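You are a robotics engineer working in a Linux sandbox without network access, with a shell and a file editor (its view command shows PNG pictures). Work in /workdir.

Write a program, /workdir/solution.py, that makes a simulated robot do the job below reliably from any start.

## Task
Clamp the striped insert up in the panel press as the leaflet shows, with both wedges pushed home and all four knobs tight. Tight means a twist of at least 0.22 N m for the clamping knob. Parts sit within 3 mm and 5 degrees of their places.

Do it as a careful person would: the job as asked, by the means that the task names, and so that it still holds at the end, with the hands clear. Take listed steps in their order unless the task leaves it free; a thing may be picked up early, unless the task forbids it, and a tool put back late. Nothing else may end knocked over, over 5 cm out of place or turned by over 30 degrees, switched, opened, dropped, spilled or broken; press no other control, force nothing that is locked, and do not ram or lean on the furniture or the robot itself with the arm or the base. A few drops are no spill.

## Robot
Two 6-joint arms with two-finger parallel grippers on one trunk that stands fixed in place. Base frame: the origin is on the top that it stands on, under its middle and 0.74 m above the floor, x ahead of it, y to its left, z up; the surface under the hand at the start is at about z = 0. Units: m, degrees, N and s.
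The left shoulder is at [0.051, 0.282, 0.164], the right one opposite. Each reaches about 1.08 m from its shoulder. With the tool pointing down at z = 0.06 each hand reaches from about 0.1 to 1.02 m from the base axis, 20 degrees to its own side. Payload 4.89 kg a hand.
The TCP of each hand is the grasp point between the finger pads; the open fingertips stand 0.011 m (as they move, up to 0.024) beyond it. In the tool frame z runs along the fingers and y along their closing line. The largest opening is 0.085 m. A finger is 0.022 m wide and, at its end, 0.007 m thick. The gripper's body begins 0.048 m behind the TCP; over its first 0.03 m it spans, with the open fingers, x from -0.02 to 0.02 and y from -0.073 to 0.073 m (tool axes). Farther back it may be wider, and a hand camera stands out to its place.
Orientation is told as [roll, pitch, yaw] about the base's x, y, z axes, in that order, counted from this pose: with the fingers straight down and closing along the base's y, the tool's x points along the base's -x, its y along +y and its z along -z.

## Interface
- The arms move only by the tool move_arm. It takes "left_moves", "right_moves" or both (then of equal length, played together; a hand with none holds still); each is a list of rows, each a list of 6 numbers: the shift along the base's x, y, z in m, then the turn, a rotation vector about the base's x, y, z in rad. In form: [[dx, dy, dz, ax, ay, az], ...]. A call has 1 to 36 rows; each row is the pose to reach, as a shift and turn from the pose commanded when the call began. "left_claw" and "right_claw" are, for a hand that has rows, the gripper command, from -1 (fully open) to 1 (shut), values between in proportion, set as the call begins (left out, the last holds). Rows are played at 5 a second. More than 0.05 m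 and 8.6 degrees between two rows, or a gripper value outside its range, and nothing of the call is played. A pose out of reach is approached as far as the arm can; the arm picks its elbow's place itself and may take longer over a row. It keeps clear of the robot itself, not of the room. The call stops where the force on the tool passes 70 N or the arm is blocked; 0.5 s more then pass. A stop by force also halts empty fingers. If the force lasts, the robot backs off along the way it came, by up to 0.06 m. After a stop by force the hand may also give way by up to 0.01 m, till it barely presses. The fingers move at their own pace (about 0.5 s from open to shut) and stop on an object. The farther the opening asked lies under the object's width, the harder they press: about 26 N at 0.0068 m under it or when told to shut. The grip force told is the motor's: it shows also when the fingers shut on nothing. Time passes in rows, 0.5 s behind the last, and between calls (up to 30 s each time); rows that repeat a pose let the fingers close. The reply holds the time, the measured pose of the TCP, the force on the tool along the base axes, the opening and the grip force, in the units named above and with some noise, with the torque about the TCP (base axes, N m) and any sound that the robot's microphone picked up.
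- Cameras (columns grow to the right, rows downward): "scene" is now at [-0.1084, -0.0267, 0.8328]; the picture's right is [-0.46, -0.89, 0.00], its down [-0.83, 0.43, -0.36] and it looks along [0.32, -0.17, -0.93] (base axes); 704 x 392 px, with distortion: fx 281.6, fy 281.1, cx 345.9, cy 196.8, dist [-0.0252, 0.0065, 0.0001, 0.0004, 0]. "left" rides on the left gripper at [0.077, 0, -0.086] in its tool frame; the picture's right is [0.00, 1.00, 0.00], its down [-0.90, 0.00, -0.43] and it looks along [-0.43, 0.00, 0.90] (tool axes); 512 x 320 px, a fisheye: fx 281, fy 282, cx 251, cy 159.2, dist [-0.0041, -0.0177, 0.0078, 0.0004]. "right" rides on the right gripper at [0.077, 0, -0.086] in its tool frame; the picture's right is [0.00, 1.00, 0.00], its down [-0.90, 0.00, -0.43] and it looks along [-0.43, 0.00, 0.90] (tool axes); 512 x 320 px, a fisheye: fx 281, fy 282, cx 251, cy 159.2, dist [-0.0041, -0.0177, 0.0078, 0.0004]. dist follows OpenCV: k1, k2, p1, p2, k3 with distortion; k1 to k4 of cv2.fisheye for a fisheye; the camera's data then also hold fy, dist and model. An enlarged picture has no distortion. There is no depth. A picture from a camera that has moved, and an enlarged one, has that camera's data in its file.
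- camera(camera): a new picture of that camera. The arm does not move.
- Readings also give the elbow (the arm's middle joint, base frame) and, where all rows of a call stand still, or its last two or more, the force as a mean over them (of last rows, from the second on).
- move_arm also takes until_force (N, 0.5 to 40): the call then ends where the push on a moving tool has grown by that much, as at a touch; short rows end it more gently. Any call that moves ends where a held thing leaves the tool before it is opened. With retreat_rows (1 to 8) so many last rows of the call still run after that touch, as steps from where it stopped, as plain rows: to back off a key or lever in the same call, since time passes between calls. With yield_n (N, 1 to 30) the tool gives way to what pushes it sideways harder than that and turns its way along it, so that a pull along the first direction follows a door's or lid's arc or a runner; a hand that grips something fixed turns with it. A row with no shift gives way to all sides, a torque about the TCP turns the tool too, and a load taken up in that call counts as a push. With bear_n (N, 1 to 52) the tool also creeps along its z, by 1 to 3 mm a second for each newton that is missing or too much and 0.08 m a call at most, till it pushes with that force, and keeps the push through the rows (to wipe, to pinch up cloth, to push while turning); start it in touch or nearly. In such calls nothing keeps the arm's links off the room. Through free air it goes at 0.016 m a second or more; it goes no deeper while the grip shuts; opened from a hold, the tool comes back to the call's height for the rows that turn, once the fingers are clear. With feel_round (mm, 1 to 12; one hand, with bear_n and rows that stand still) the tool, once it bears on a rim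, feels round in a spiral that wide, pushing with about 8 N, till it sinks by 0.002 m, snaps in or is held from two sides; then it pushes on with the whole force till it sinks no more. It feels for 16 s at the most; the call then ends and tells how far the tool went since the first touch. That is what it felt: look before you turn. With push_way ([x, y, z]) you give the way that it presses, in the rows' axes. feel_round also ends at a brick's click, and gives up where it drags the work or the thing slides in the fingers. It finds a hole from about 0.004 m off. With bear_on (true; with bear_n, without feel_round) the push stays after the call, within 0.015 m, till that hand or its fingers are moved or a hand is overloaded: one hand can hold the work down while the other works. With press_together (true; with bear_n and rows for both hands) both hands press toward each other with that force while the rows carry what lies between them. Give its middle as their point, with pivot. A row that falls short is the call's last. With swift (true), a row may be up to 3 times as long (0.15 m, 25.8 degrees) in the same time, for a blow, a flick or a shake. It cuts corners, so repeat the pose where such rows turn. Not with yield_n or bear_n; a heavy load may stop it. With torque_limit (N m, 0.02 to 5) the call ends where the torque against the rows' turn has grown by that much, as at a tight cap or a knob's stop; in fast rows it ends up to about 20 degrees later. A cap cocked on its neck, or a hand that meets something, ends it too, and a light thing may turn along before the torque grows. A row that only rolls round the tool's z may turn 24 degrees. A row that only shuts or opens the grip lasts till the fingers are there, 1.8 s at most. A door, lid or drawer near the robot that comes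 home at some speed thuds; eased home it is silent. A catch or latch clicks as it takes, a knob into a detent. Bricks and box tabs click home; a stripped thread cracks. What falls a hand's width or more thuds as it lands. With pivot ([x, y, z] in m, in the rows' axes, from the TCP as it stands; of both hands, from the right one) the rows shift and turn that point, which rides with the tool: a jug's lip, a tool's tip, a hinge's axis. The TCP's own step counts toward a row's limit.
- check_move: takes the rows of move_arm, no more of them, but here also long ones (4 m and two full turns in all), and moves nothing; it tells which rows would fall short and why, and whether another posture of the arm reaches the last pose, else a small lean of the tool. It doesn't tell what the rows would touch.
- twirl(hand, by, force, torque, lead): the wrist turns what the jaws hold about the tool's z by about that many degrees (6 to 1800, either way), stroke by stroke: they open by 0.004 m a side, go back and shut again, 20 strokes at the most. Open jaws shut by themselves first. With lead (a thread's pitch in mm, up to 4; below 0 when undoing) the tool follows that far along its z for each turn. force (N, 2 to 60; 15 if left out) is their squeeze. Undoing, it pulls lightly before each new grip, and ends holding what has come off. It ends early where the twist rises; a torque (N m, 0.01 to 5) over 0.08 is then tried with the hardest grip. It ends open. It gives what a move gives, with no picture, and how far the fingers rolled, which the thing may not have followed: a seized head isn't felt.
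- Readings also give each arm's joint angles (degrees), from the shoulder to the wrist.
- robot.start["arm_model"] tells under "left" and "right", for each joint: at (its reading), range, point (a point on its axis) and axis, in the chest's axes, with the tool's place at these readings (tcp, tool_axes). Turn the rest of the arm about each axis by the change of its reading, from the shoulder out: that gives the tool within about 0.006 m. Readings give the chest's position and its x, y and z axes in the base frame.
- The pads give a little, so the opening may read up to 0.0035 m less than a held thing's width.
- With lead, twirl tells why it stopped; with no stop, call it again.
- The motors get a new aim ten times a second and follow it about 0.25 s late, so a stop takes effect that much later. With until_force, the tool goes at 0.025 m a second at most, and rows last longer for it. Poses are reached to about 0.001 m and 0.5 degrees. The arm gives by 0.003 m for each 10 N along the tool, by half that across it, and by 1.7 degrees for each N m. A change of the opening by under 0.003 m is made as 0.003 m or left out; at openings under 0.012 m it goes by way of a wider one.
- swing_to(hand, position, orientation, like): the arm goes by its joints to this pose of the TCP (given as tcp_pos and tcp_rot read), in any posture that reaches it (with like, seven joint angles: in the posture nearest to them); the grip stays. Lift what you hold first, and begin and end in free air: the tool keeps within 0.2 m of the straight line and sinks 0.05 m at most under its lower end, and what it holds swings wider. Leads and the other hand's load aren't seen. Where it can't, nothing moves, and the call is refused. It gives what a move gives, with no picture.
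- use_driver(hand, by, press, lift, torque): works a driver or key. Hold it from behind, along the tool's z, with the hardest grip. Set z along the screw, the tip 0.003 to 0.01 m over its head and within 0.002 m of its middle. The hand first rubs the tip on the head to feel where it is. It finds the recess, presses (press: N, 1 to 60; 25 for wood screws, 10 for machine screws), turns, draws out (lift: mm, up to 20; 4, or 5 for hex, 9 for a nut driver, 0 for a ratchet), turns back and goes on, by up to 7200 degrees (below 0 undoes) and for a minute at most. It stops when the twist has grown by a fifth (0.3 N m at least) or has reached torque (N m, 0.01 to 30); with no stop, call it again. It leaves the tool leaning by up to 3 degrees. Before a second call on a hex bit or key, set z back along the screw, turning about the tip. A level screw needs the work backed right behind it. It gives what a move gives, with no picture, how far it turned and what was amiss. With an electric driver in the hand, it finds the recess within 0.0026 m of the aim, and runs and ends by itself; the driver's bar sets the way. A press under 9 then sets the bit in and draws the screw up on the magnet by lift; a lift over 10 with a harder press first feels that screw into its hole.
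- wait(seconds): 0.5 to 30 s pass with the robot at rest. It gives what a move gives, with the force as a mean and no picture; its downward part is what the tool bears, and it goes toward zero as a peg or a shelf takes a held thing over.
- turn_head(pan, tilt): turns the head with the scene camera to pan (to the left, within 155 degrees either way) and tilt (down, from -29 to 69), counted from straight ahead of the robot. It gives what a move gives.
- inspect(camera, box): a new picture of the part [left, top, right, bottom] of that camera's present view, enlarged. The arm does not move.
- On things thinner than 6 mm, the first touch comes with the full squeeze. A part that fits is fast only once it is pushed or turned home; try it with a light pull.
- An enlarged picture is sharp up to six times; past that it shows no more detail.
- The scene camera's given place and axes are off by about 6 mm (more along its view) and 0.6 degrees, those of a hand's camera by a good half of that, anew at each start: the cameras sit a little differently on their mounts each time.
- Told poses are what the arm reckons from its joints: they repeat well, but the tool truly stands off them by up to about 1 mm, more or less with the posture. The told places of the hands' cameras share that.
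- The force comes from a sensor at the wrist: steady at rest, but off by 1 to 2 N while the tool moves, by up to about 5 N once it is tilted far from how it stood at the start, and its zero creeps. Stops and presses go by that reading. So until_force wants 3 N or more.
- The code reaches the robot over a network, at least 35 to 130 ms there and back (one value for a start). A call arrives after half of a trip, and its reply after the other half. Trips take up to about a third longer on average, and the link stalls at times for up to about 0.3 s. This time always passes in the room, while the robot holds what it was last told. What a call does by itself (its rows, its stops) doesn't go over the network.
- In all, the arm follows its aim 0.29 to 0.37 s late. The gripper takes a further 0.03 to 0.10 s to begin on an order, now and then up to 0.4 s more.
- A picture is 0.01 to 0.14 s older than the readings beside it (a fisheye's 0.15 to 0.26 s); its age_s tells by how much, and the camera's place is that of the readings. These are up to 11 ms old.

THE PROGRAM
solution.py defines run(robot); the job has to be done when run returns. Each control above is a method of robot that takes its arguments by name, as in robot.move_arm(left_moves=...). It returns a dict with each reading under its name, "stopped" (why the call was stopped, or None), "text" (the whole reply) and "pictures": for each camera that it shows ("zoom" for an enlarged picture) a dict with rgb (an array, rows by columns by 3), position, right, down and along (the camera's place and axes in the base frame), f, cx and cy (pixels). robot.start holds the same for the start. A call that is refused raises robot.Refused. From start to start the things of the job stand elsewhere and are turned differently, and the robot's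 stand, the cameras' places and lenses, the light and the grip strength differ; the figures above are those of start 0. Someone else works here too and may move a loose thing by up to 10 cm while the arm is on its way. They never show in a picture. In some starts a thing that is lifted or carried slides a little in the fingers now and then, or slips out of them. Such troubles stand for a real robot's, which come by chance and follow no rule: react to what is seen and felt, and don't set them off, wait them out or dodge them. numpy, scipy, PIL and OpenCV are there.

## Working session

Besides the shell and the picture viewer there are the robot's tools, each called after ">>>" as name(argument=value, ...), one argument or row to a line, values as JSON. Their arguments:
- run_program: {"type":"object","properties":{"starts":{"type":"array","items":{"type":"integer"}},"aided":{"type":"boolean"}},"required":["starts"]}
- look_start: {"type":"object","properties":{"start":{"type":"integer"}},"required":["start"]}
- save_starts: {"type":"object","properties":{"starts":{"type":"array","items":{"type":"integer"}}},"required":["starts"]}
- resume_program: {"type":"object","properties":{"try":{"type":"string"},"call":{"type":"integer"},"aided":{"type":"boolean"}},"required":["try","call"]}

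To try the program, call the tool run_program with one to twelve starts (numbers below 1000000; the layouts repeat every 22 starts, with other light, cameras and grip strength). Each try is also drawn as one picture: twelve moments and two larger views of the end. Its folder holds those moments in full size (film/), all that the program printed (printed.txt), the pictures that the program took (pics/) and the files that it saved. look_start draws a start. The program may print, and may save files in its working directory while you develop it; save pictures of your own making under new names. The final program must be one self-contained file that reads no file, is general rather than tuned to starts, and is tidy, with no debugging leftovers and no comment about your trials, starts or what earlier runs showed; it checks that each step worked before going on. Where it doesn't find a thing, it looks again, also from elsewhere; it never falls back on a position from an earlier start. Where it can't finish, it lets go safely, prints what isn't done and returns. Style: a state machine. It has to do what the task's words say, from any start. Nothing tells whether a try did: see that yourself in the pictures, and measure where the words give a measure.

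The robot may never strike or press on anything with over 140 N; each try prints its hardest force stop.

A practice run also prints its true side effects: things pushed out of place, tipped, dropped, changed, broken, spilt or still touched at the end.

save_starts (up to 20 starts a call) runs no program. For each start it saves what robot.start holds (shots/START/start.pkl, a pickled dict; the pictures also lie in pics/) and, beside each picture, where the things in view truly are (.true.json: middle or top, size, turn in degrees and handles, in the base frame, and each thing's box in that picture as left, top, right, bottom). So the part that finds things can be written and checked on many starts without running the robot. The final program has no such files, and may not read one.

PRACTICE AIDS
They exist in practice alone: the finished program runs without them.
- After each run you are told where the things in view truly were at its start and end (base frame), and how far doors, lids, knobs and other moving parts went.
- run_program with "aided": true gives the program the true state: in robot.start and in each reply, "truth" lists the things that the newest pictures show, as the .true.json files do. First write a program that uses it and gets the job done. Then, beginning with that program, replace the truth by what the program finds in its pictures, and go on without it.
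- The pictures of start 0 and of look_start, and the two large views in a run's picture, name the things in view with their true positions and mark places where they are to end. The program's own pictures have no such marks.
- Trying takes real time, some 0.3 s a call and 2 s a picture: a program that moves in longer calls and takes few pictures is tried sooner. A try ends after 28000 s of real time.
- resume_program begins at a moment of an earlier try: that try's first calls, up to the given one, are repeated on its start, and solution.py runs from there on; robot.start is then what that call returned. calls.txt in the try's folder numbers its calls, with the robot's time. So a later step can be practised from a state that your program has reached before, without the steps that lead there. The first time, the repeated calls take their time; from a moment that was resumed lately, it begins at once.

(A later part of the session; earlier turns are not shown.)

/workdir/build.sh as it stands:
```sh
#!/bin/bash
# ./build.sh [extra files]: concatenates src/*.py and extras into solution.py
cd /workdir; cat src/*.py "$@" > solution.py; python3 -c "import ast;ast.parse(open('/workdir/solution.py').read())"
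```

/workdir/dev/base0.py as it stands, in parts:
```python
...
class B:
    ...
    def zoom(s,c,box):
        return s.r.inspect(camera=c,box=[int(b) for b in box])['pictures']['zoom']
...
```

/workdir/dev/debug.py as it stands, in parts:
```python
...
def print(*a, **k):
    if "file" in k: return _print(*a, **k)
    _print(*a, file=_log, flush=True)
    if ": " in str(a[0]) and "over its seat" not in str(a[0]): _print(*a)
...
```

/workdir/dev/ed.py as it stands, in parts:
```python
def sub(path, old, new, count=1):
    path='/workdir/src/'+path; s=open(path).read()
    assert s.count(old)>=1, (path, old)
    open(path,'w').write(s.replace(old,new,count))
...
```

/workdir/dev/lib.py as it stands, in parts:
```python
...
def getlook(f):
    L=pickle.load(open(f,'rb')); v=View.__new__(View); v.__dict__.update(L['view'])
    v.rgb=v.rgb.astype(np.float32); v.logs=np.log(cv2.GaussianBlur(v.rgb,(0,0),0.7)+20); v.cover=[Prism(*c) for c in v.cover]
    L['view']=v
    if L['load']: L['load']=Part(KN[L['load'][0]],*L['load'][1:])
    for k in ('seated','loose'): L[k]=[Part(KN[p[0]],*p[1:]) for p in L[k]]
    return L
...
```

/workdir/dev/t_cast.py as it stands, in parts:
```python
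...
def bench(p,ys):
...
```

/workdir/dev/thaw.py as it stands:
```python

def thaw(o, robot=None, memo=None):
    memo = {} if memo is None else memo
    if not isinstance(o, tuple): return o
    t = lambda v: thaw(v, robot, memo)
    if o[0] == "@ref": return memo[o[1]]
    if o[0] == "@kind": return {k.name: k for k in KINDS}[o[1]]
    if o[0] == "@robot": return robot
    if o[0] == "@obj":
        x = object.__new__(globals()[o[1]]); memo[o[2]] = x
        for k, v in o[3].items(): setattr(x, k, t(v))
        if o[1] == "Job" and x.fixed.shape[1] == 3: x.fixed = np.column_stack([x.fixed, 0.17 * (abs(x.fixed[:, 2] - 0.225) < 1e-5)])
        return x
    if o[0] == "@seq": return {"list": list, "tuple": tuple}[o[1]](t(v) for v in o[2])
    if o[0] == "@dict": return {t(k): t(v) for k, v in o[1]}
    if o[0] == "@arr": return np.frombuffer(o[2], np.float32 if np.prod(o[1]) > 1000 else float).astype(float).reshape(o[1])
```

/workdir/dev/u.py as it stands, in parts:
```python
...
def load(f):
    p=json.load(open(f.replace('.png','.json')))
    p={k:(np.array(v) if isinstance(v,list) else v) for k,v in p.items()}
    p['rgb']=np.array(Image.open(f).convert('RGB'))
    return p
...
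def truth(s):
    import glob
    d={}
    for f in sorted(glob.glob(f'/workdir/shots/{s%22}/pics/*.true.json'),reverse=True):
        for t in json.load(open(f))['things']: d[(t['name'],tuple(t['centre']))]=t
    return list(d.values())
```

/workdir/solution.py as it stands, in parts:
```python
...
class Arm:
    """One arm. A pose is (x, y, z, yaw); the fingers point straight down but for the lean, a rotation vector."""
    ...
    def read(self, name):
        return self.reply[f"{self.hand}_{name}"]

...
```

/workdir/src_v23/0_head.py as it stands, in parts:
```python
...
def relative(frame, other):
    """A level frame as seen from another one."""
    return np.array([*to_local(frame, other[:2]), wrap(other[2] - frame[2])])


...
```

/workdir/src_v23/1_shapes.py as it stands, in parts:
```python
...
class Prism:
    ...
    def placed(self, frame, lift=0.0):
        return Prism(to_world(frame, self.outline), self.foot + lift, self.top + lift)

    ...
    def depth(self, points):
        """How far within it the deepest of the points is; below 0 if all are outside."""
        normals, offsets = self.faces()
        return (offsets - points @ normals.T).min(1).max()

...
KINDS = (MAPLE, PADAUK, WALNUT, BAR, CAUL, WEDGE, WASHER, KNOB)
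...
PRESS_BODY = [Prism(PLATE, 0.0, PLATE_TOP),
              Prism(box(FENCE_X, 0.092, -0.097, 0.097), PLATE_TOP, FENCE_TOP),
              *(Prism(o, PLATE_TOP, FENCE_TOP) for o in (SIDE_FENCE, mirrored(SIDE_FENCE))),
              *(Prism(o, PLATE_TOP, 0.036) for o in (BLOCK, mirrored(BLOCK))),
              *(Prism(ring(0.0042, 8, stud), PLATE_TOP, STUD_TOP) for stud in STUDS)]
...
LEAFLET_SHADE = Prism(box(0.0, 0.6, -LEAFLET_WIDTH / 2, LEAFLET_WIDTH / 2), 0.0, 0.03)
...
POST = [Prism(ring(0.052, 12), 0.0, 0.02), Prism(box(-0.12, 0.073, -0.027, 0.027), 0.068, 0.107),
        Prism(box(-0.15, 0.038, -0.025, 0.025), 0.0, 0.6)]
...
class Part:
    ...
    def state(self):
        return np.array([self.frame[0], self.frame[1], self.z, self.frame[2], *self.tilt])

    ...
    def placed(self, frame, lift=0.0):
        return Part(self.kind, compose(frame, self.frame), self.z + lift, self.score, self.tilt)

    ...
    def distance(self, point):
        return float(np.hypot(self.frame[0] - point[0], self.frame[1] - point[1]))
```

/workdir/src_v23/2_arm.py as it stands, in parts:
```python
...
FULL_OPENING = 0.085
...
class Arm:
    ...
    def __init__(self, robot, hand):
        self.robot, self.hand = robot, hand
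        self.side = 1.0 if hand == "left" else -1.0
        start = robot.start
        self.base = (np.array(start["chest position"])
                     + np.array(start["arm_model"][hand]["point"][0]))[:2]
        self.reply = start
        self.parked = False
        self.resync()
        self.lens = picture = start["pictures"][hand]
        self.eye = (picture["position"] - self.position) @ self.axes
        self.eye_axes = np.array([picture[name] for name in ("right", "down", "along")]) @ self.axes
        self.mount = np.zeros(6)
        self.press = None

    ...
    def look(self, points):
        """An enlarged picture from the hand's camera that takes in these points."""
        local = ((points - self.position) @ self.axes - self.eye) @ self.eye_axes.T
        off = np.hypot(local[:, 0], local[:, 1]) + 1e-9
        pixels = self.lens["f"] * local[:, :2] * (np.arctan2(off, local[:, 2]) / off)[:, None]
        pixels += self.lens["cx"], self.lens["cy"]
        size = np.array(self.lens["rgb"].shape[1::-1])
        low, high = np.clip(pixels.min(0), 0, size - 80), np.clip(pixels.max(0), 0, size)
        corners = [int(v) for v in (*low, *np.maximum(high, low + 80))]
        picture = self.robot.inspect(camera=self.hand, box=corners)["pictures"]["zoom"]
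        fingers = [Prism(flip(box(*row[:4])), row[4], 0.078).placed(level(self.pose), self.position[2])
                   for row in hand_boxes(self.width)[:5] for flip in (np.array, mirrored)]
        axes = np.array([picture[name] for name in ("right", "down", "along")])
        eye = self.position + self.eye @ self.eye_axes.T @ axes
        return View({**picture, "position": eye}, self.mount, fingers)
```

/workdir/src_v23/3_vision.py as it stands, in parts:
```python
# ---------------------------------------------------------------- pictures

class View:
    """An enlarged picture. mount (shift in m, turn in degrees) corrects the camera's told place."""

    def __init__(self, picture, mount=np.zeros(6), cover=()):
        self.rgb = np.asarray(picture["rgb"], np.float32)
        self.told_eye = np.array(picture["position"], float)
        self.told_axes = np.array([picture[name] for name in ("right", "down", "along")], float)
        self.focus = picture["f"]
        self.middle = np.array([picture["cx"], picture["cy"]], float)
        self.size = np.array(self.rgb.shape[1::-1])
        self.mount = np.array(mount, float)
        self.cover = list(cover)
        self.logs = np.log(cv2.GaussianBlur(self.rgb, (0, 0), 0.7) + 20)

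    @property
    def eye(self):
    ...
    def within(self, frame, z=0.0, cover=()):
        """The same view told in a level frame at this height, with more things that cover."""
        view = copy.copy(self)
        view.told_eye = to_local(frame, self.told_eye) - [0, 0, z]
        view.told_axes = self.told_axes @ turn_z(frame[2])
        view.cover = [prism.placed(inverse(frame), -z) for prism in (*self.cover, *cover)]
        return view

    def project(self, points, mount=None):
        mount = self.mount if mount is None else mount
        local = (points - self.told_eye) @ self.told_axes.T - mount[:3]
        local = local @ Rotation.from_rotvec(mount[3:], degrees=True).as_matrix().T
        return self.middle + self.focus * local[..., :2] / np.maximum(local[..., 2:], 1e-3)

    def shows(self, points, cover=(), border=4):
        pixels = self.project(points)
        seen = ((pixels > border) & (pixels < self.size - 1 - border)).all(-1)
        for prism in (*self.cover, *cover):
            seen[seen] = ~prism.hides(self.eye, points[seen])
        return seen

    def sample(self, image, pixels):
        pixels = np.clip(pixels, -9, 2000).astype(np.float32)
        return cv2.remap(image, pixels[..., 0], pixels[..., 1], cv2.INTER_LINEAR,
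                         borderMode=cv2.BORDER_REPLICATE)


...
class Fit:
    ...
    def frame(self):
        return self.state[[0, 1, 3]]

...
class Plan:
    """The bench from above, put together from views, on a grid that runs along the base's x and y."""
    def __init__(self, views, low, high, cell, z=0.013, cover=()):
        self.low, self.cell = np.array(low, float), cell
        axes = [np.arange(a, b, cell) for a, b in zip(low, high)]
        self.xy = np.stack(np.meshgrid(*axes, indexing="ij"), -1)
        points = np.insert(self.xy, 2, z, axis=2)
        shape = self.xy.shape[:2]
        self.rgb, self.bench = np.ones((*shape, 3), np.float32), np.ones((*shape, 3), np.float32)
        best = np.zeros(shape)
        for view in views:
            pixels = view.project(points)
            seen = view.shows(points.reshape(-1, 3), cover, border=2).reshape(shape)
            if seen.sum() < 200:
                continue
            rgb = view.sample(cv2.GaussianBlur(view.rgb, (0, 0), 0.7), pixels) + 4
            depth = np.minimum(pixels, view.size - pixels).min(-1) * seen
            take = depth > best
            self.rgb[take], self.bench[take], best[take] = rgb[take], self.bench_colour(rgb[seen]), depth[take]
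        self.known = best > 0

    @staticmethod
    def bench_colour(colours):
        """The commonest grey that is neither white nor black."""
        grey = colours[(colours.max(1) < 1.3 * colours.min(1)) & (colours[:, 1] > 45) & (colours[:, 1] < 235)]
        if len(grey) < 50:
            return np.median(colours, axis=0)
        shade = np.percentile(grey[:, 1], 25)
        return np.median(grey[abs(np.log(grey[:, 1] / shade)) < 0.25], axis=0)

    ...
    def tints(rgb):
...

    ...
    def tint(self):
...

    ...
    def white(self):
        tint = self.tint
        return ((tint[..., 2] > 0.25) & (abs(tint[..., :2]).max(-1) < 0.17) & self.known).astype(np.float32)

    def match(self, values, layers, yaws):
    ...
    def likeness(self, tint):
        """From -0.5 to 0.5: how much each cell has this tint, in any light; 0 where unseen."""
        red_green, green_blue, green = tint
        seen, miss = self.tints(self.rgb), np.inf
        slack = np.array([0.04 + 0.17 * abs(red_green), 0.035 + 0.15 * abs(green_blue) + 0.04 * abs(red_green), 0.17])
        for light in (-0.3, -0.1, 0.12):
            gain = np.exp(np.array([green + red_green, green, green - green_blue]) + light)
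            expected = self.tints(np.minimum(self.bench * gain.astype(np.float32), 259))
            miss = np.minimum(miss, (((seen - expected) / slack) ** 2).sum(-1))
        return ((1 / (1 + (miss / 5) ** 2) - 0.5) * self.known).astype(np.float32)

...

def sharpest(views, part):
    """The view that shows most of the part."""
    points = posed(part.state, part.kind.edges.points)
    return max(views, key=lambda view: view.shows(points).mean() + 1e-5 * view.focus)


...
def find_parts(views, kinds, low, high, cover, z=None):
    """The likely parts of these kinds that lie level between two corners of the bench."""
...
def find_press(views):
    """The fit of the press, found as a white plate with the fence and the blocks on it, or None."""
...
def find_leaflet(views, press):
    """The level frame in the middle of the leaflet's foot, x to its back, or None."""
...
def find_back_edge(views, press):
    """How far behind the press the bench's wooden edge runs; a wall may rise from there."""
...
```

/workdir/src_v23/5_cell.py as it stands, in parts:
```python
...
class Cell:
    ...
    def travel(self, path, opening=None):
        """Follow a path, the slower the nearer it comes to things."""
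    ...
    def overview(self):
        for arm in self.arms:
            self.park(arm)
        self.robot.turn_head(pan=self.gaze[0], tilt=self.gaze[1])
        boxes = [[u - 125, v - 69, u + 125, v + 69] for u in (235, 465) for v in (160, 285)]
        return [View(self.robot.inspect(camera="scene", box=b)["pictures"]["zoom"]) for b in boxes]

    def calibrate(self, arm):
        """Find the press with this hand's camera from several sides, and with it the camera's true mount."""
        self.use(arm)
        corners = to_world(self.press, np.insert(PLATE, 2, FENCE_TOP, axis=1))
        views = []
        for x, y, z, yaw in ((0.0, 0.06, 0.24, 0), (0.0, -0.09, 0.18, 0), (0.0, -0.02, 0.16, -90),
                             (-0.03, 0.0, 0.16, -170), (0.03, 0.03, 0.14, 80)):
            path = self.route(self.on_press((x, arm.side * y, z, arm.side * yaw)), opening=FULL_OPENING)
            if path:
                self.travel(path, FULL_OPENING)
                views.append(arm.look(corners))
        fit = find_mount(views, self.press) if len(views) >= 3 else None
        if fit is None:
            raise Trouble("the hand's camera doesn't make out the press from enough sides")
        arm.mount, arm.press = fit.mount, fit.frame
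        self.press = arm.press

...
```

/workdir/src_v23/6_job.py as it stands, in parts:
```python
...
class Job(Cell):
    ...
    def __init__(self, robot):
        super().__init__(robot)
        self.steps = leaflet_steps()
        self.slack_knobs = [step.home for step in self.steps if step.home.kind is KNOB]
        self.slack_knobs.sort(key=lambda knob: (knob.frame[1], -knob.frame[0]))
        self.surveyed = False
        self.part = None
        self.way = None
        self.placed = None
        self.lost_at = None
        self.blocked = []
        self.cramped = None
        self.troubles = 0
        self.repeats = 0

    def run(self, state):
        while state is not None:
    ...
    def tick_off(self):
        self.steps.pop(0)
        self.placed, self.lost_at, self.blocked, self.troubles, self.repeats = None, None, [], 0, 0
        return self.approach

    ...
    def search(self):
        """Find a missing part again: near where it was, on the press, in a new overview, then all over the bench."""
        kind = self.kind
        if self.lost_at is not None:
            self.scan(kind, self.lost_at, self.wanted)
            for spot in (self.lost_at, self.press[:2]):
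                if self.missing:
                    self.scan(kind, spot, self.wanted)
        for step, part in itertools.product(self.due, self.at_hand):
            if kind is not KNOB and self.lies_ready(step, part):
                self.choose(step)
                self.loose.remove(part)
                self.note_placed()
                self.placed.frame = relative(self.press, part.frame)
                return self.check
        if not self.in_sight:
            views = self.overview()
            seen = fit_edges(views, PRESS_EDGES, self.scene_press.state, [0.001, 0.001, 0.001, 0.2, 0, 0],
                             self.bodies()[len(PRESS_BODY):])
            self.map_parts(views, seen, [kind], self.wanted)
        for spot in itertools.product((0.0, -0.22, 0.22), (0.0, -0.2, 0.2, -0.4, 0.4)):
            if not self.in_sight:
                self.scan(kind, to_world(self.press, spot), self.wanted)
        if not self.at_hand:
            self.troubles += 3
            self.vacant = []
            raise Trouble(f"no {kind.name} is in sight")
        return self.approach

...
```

View /tmp/a.png

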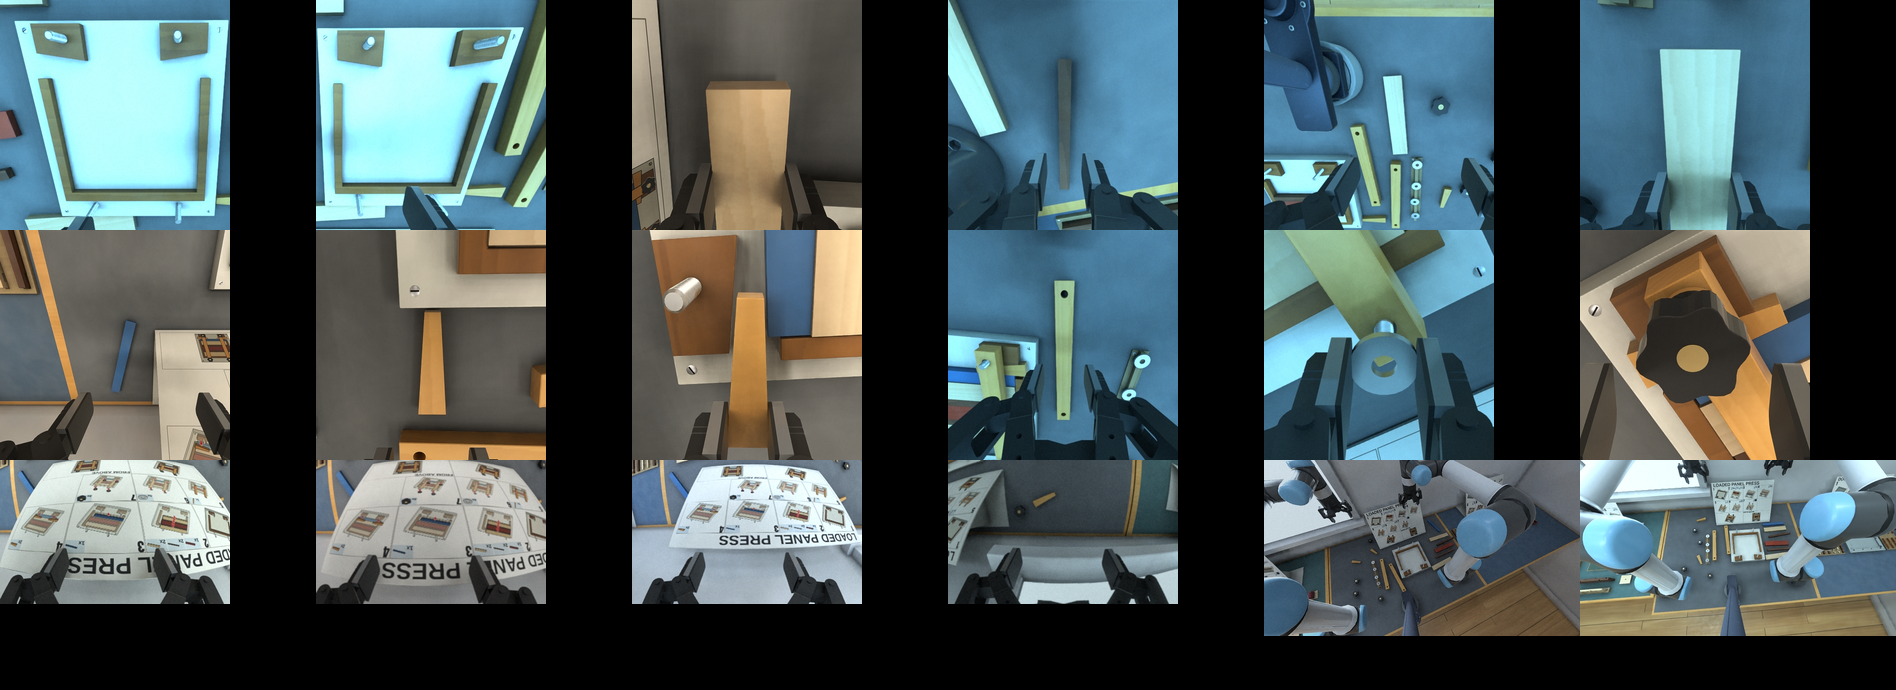

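```bash
cd /workdir && cat > /tmp/e.py <<'E'
from ed import *
V='src/3_vision.py'
sub(V,'''    """An enlarged picture. mount (shift in m, turn in degrees) corrects the camera's told place."""

    def __init__(self, picture, mount=np.zeros(6), cover=()):
''','''    """An enlarged picture. mount (shift in m, turn in degrees) corrects the camera's told place.

    cast is the colour that the camera gives to grey.
    """

    def __init__(self, picture, mount=np.zeros(6), cover=(), cast=np.ones(3)):
''')
sub(V,'''        self.cover = list(cover)
        self.logs''','''        self.cover, self.cast = list(cover), cast
        self.logs''')
sub(V,'''            self.rgb[take], self.bench[take], best[take] = rgb[take], self.bench_colour(rgb[seen]), depth[take]
''','''            self.rgb[take], best[take] = rgb[take], depth[take]
            self.bench[take] = self.bench_colour(rgb[seen], view.cast)
''')
sub(V,'''    def bench_colour(colours):
        """The commonest grey that is neither white nor black."""
        grey = colours[(colours.max(1) < 1.3 * colours.min(1)) & (colours[:, 1] > 45) & (colours[:, 1] < 235)]
''','''    def bench_colour(colours, cast):
        """The commonest grey that is neither white nor black."""
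        grey = colours[(np.ptp(np.log(colours / cast), axis=1) < 0.2) & (colours[:, 1] > 40) & (colours[:, 1] < 235)]
''')
sub(V,'''        tint = self.tint
        return ((tint[..., 2] > 0.25) & (abs(tint[..., :2]).max(-1) < 0.17) & self.known).astype(np.float32)
''','''        """For each cell: 1 if it is like the bench but lighter, as far as the camera's range goes, else 0."""
        light = (self.rgb / self.bench).max(-1, keepdims=True)
        off = self.tints(self.rgb) - self.tints(np.minimum(self.bench * light, BRIGHTEST))
        return ((self.tint[..., 2] > 0.25) & (abs(off[..., :2]).max(-1) < 0.17) & self.known).astype(np.float32)
''')
sub(V,'''gain.astype(np.float32), 259))''','''gain.astype(np.float32), BRIGHTEST))''')
sub(V,'''# ---------------------------------------------------------------- pictures

''','''# ---------------------------------------------------------------- pictures

BRIGHTEST = 259
BENCH_AHEAD = np.array([(x, y, 0.0) for x in np.arange(0.1, 0.55, 0.012) for y in np.arange(-0.35, 0.35, 0.012)])


''')
sub(V,'''def sharpest(views, part):''','''def colour_cast(views):
    """The colour that their camera gives to grey: that of the commonest hue on the bench ahead."""
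    colours = 4 + np.vstack([view.sample(cv2.blur(view.rgb, (3, 3)), view.project(BENCH_AHEAD)[None])[0]
                             [view.shows(BENCH_AHEAD)] for view in views])
    colours = colours[(colours[:, 1] > 40) & (colours.max(1) < 250)]
    if len(colours) < 50:
        return np.ones(3)
    hues = Plan.tints(colours)[:, :2]
    alike = cdist(hues, hues) < 0.05
    return np.median(colours[alike[alike.sum(1).argmax()]], axis=0)


def sharpest(views, part):''')
A='src/2_arm.py'
sub(A,'''        self.mount = np.zeros(6)
''','''        self.mount, self.cast = np.zeros(6), np.ones(3)
''')
sub(A,'''self.mount, fingers)''','''self.mount, fingers, self.cast)''')
C='src/5_cell.py'
sub(C,'''        return [View(self.robot.inspect(camera="scene", box=b)["pictures"]["zoom"]) for b in boxes]
''','''        pictures = [self.robot.inspect(camera="scene", box=b)["pictures"]["zoom"] for b in boxes]
        cast = colour_cast([View(picture) for picture in pictures])
        return [View(picture, cast=cast) for picture in pictures]
''')
sub(C,'''and with it the camera's true mount."""''','''and with it the camera's true mount and cast."""''')
sub(C,'''                self.travel(path, FULL_OPENING)
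                views.append(arm.look(corners))
''','''                self.travel(path, FULL_OPENING)
                if not views:
                    arm.cast = colour_cast([arm.look(BENCH_AHEAD)])
                views.append(arm.look(corners))
''')
J='src/6_job.py'
sub(J,'''        self.troubles = 0
        self.repeats = 0
''','''        self.troubles = 0
        self.repeats = 0
        self.searches = 0
''')
sub(J,'''        self.placed, self.lost_at, self.blocked, self.troubles, self.repeats = None, None, [], 0, 0
''','''        self.placed, self.lost_at, self.blocked = None, None, []
        self.troubles = self.repeats = self.searches = 0
''')
sub(J,'''        """Find a missing part again: near where it was, on the press, in a new overview, then all over the bench."""
''','''        """Find a missing part again: near where it was, on the press, in a new overview, then all over the bench.

        Every other time the overview is left out, in case it misleads.
        """
''')
sub(J,'''        if not self.in_sight:
            views = self.overview()
''','''        self.searches += not self.in_sight
        if not self.in_sight and self.searches % 2:
            views = self.overview()
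''')
E
PYTHONPATH=dev:$PYTHONPATH python3 /tmp/e.py && sed -i 's/v.rgb=v.rgb.astype(np.float32); v.logs/v.__dict__.setdefault("cast",np.ones(3)); v.rgb=v.rgb.astype(np.float32); v.logs/' dev/lib.py && ./build.sh && python3 dev/lint.py
cat > dev/t_survey2.py <<'E'
from lib import *
for d in sys.argv[1:]:
    s=int(d.split('start')[1]);t0=time.time()
    F=sorted(glob.glob(d+'/pics/*zoom.png'))[:4]
    cast=colour_cast([View(load(f)) for f in F])
    V=[View(load(f),cast=cast) for f in F]
    f=find_press(V);t1=time.time()
    V=[v.within(np.zeros(3),f.state[2]) for v in V]
    lf=find_leaflet(V,f.frame); back=find_back_edge(V,f.frame)
    cover=[p.placed(f.frame) for p in PRESS_BODY]+POST[:2]+[LEAFLET_SHADE.placed(lf)]
    P=find_parts(V,KINDS,(-.12,-.62),(.72,.62),cover)
    o=f"{s} c{cast.astype(int)} lf{relative(f.frame,lf)[0]:.3f} b{back+f.frame[0]:.3f}"
    T=truth(s)
    for k in KINDS:
        o+=' '+k.name[:3]+':'
        for p in [p for p in P if p.kind is k][:k.count+1]:
            t=min((t for t in T if k.name in t['name']),key=lambda t:p.distance(t['centre']))
            dd=p.distance(t['centre'])
            o+=f"{p.score*100:.0f}"+(" " if dd<.025 else f"@{p.frame[0]:.2f},{p.frame[1]:.2f} ")
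    print(o,flush=True)
E
cd dev && (python3 t_survey2.py ../runs/035_start{57,20,21,47,49,50} ../runs/034_start{37,48} > /tmp/o1 & python3 t_survey2.py ../runs/035_start{51,52,53,54,61,63} ../runs/006_start{9,2} > /tmp/o2; wait; cat /tmp/o1 /tmp/o2)
```

```text
Traceback (most recent call last):
  File "/tmp/e.py", line 3, in <module>
    sub(V,'''    """An enlarged picture. mount (shift in m, turn in degrees) corrects the camera's told place."""
    ~~~^^^^^^^^^^^^^^^^^^^^^^^^^^^^^^^^^^^^^^^^^^^^^^^^^^^^^^^^^^^^^^^^^^^^^^^^^^^^^^^^^^^^^^^^^^^^^^^^^^^^^^^^^^
  File "/workdir/dev/ed.py", line 2, in sub
    path='/workdir/src/'+path; s=open(path).read()
                                 ~~~~^^^^^^
FileNotFoundError: [Errno 2] No such file or directory: '/workdir/src/src/3_vision.py'
Traceback (most recent call last):
  File "/workdir/dev/t_survey2.py", line 5, in <module>
    cast=colour_cast([View(load(f)) for f in F])
         ^^^^^^^^^^^
NameError: name 'colour_cast' is not defined
Traceback (most recent call last):
  File "/workdir/dev/t_survey2.py", line 5, in <module>
    cast=colour_cast([View(load(f)) for f in F])
         ^^^^^^^^^^^
NameError: name 'colour_cast' is not defined
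```

```bash
cd /workdir && sed -i "s#='src/#='#" /tmp/e.py && PYTHONPATH=dev:$PYTHONPATH python3 /tmp/e.py && sed -i 's/v.rgb=v.rgb.astype(np.float32); v.logs/v.__dict__.setdefault("cast",np.ones(3)); v.rgb=v.rgb.astype(np.float32); v.logs/' dev/lib.py && ./build.sh && python3 dev/lint.py
cd dev && (python3 t_survey2.py ../runs/035_start{57,20,21,47,49,50} ../runs/034_start{37,48} > /tmp/o1 & python3 t_survey2.py ../runs/035_start{51,52,53,54,61,63} ../runs/006_start{9,2} > /tmp/o2; wait; cat /tmp/o1 /tmp/o2)
```

```text
2285 lines; long: []
57 c[ 97 126 151] lf0.192 b0.670 map:94 93  pad:95  wal:93 92 68@0.34,-0.56  pre:77  cau:82 82  wed:86 86 60@0.62,0.51  was:100 100 100 100 58@0.20,0.57  kno:100 100@0.53,0.18 99@0.02,0.28 90 65@0.09,0.38 
51 c[116 119 116] lf0.146 b0.666 map:91 87  pad:93  wal:88 83 68@0.26,-0.56  pre:74  cau:85 83 51@0.54,0.49  wed:85 76 62@0.19,-0.52  was:100 100 100 100  kno:100@0.08,0.15 100 100@0.32,0.25 99 74@0.09,0.38 
52 c[122 119 116] lf0.200 b0.702 map:83 82  pad:93  wal:91 89 65@0.27,-0.53  pre:90  cau:92 88 54@0.30,0.52  wed:84 80 65@0.66,-0.49  was:100 100 100 100 61@0.46,0.18  kno:100 100 100@0.08,0.08 74@0.12,0.36 72@0.02,-0.39 
53 c[115 126 135] lf0.200 b0.684 map:94 92  pad:94  wal:92 88 60@0.34,-0.57  pre:89  cau:90 75 55@0.27,0.49  wed:86 86 62@0.65,0.49  was:100 100 100 100 56@0.23,0.56  kno:100@0.08,0.08 100 99 99@0.37,0.31 72@0.11,0.37 
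54 c[115 118 120] lf0.198 b0.690 map:91 80  pad:91  wal:89 87 58@0.34,-0.56  pre:89  cau:89 81 55@0.27,0.49  wed:83 74 58@0.64,-0.53  was:100 100 100 100  kno:99 99@0.51,0.22 99 96@0.29,0.29 76@0.11,0.38 
61 c[121 124 124] lf0.196 b0.687 map:92 89  pad:86  wal:87 81 61@0.34,-0.57  pre:83  cau:92 90 57@0.27,0.49  wed:86 86 60@0.65,-0.54  was:100 100 100 100 57@0.23,0.61  kno:100 100@0.15,0.28 100@0.47,0.16 95 74@0.01,-0.38 
63 c[107 109 111] lf0.180 b0.695 map:94 87  pad:91  wal:92 87 64@0.28,-0.56  pre:91  cau:90 81 54@-0.11,0.18  wed:86 62@0.66,-0.51 57@-0.00,-0.52  was:100 100 100 100  kno:100@0.26,0.27 98 97 97@0.44,0.30 82@0.11,0.38 
9 c[155 167 176] lf0.200 b0.680 map:90 88 54@0.65,-0.41  pad:91  wal:91 88 57@0.34,-0.56  pre:88  cau:87 74 48@0.54,0.50  wed:86 85 60@0.65,-0.51  was:100 100 99 98  kno:100 99 98@0.36,0.33 97@0.07,0.09 70@0.10,0.38 
2 c[110 115 123] lf0.200 b0.698 map:87 78  pad:94  wal:92 90 58@0.28,-0.57  pre:90  cau:89 79 56@0.27,0.48  wed:87 84 64@0.66,-0.54  was:100 100 100 100 58@0.22,0.60  kno:100@0.46,0.24 97@0.11,0.13 97 95 75@0.11,0.36 Traceback (most recent call last):
  File "/workdir/dev/t_survey2.py", line 17, in <module>
    t=min((t for t in T if k.name in t['name']),key=lambda t:p.distance(t['centre']))
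ValueError: min() iterable argument is empty
```

```bash
cd /workdir && cp -r src src_v24 && cp solution.py solution_v24.py && cat > /tmp/t2.py <<'E'
exec(open('/workdir/dev/lib.py').read())
S=pickle.load(open('/workdir/shots/244/start.pkl','rb'))
class R:
    start=S
    def inspect(self,camera,box):
        print(camera,box); return {'pictures':{'zoom':load(sorted(glob.glob('/workdir/runs/031_start32/pics/*zoom.png'))[5])}}
a=Arm(R(),'left')
print(colour_cast([a.look(BENCH_AHEAD)]))
for i in (4,30,45):
    print(colour_cast([View(load(sorted(glob.glob('/workdir/runs/031_start32/pics/*zoom.png'))[i]))]))
E
python3 /tmp/t2.py; diff solution_v23.py solution.py | grep -c '^>'
```

```text
left [5, 0, 369, 100]
[ 82.3236 137.1735 172.3992]
[ 81.3805 135.3741 168.4955]
[ 68.3444 114.1081 142.3638]
[ 79.029  130.4499 162.2635]
48
```

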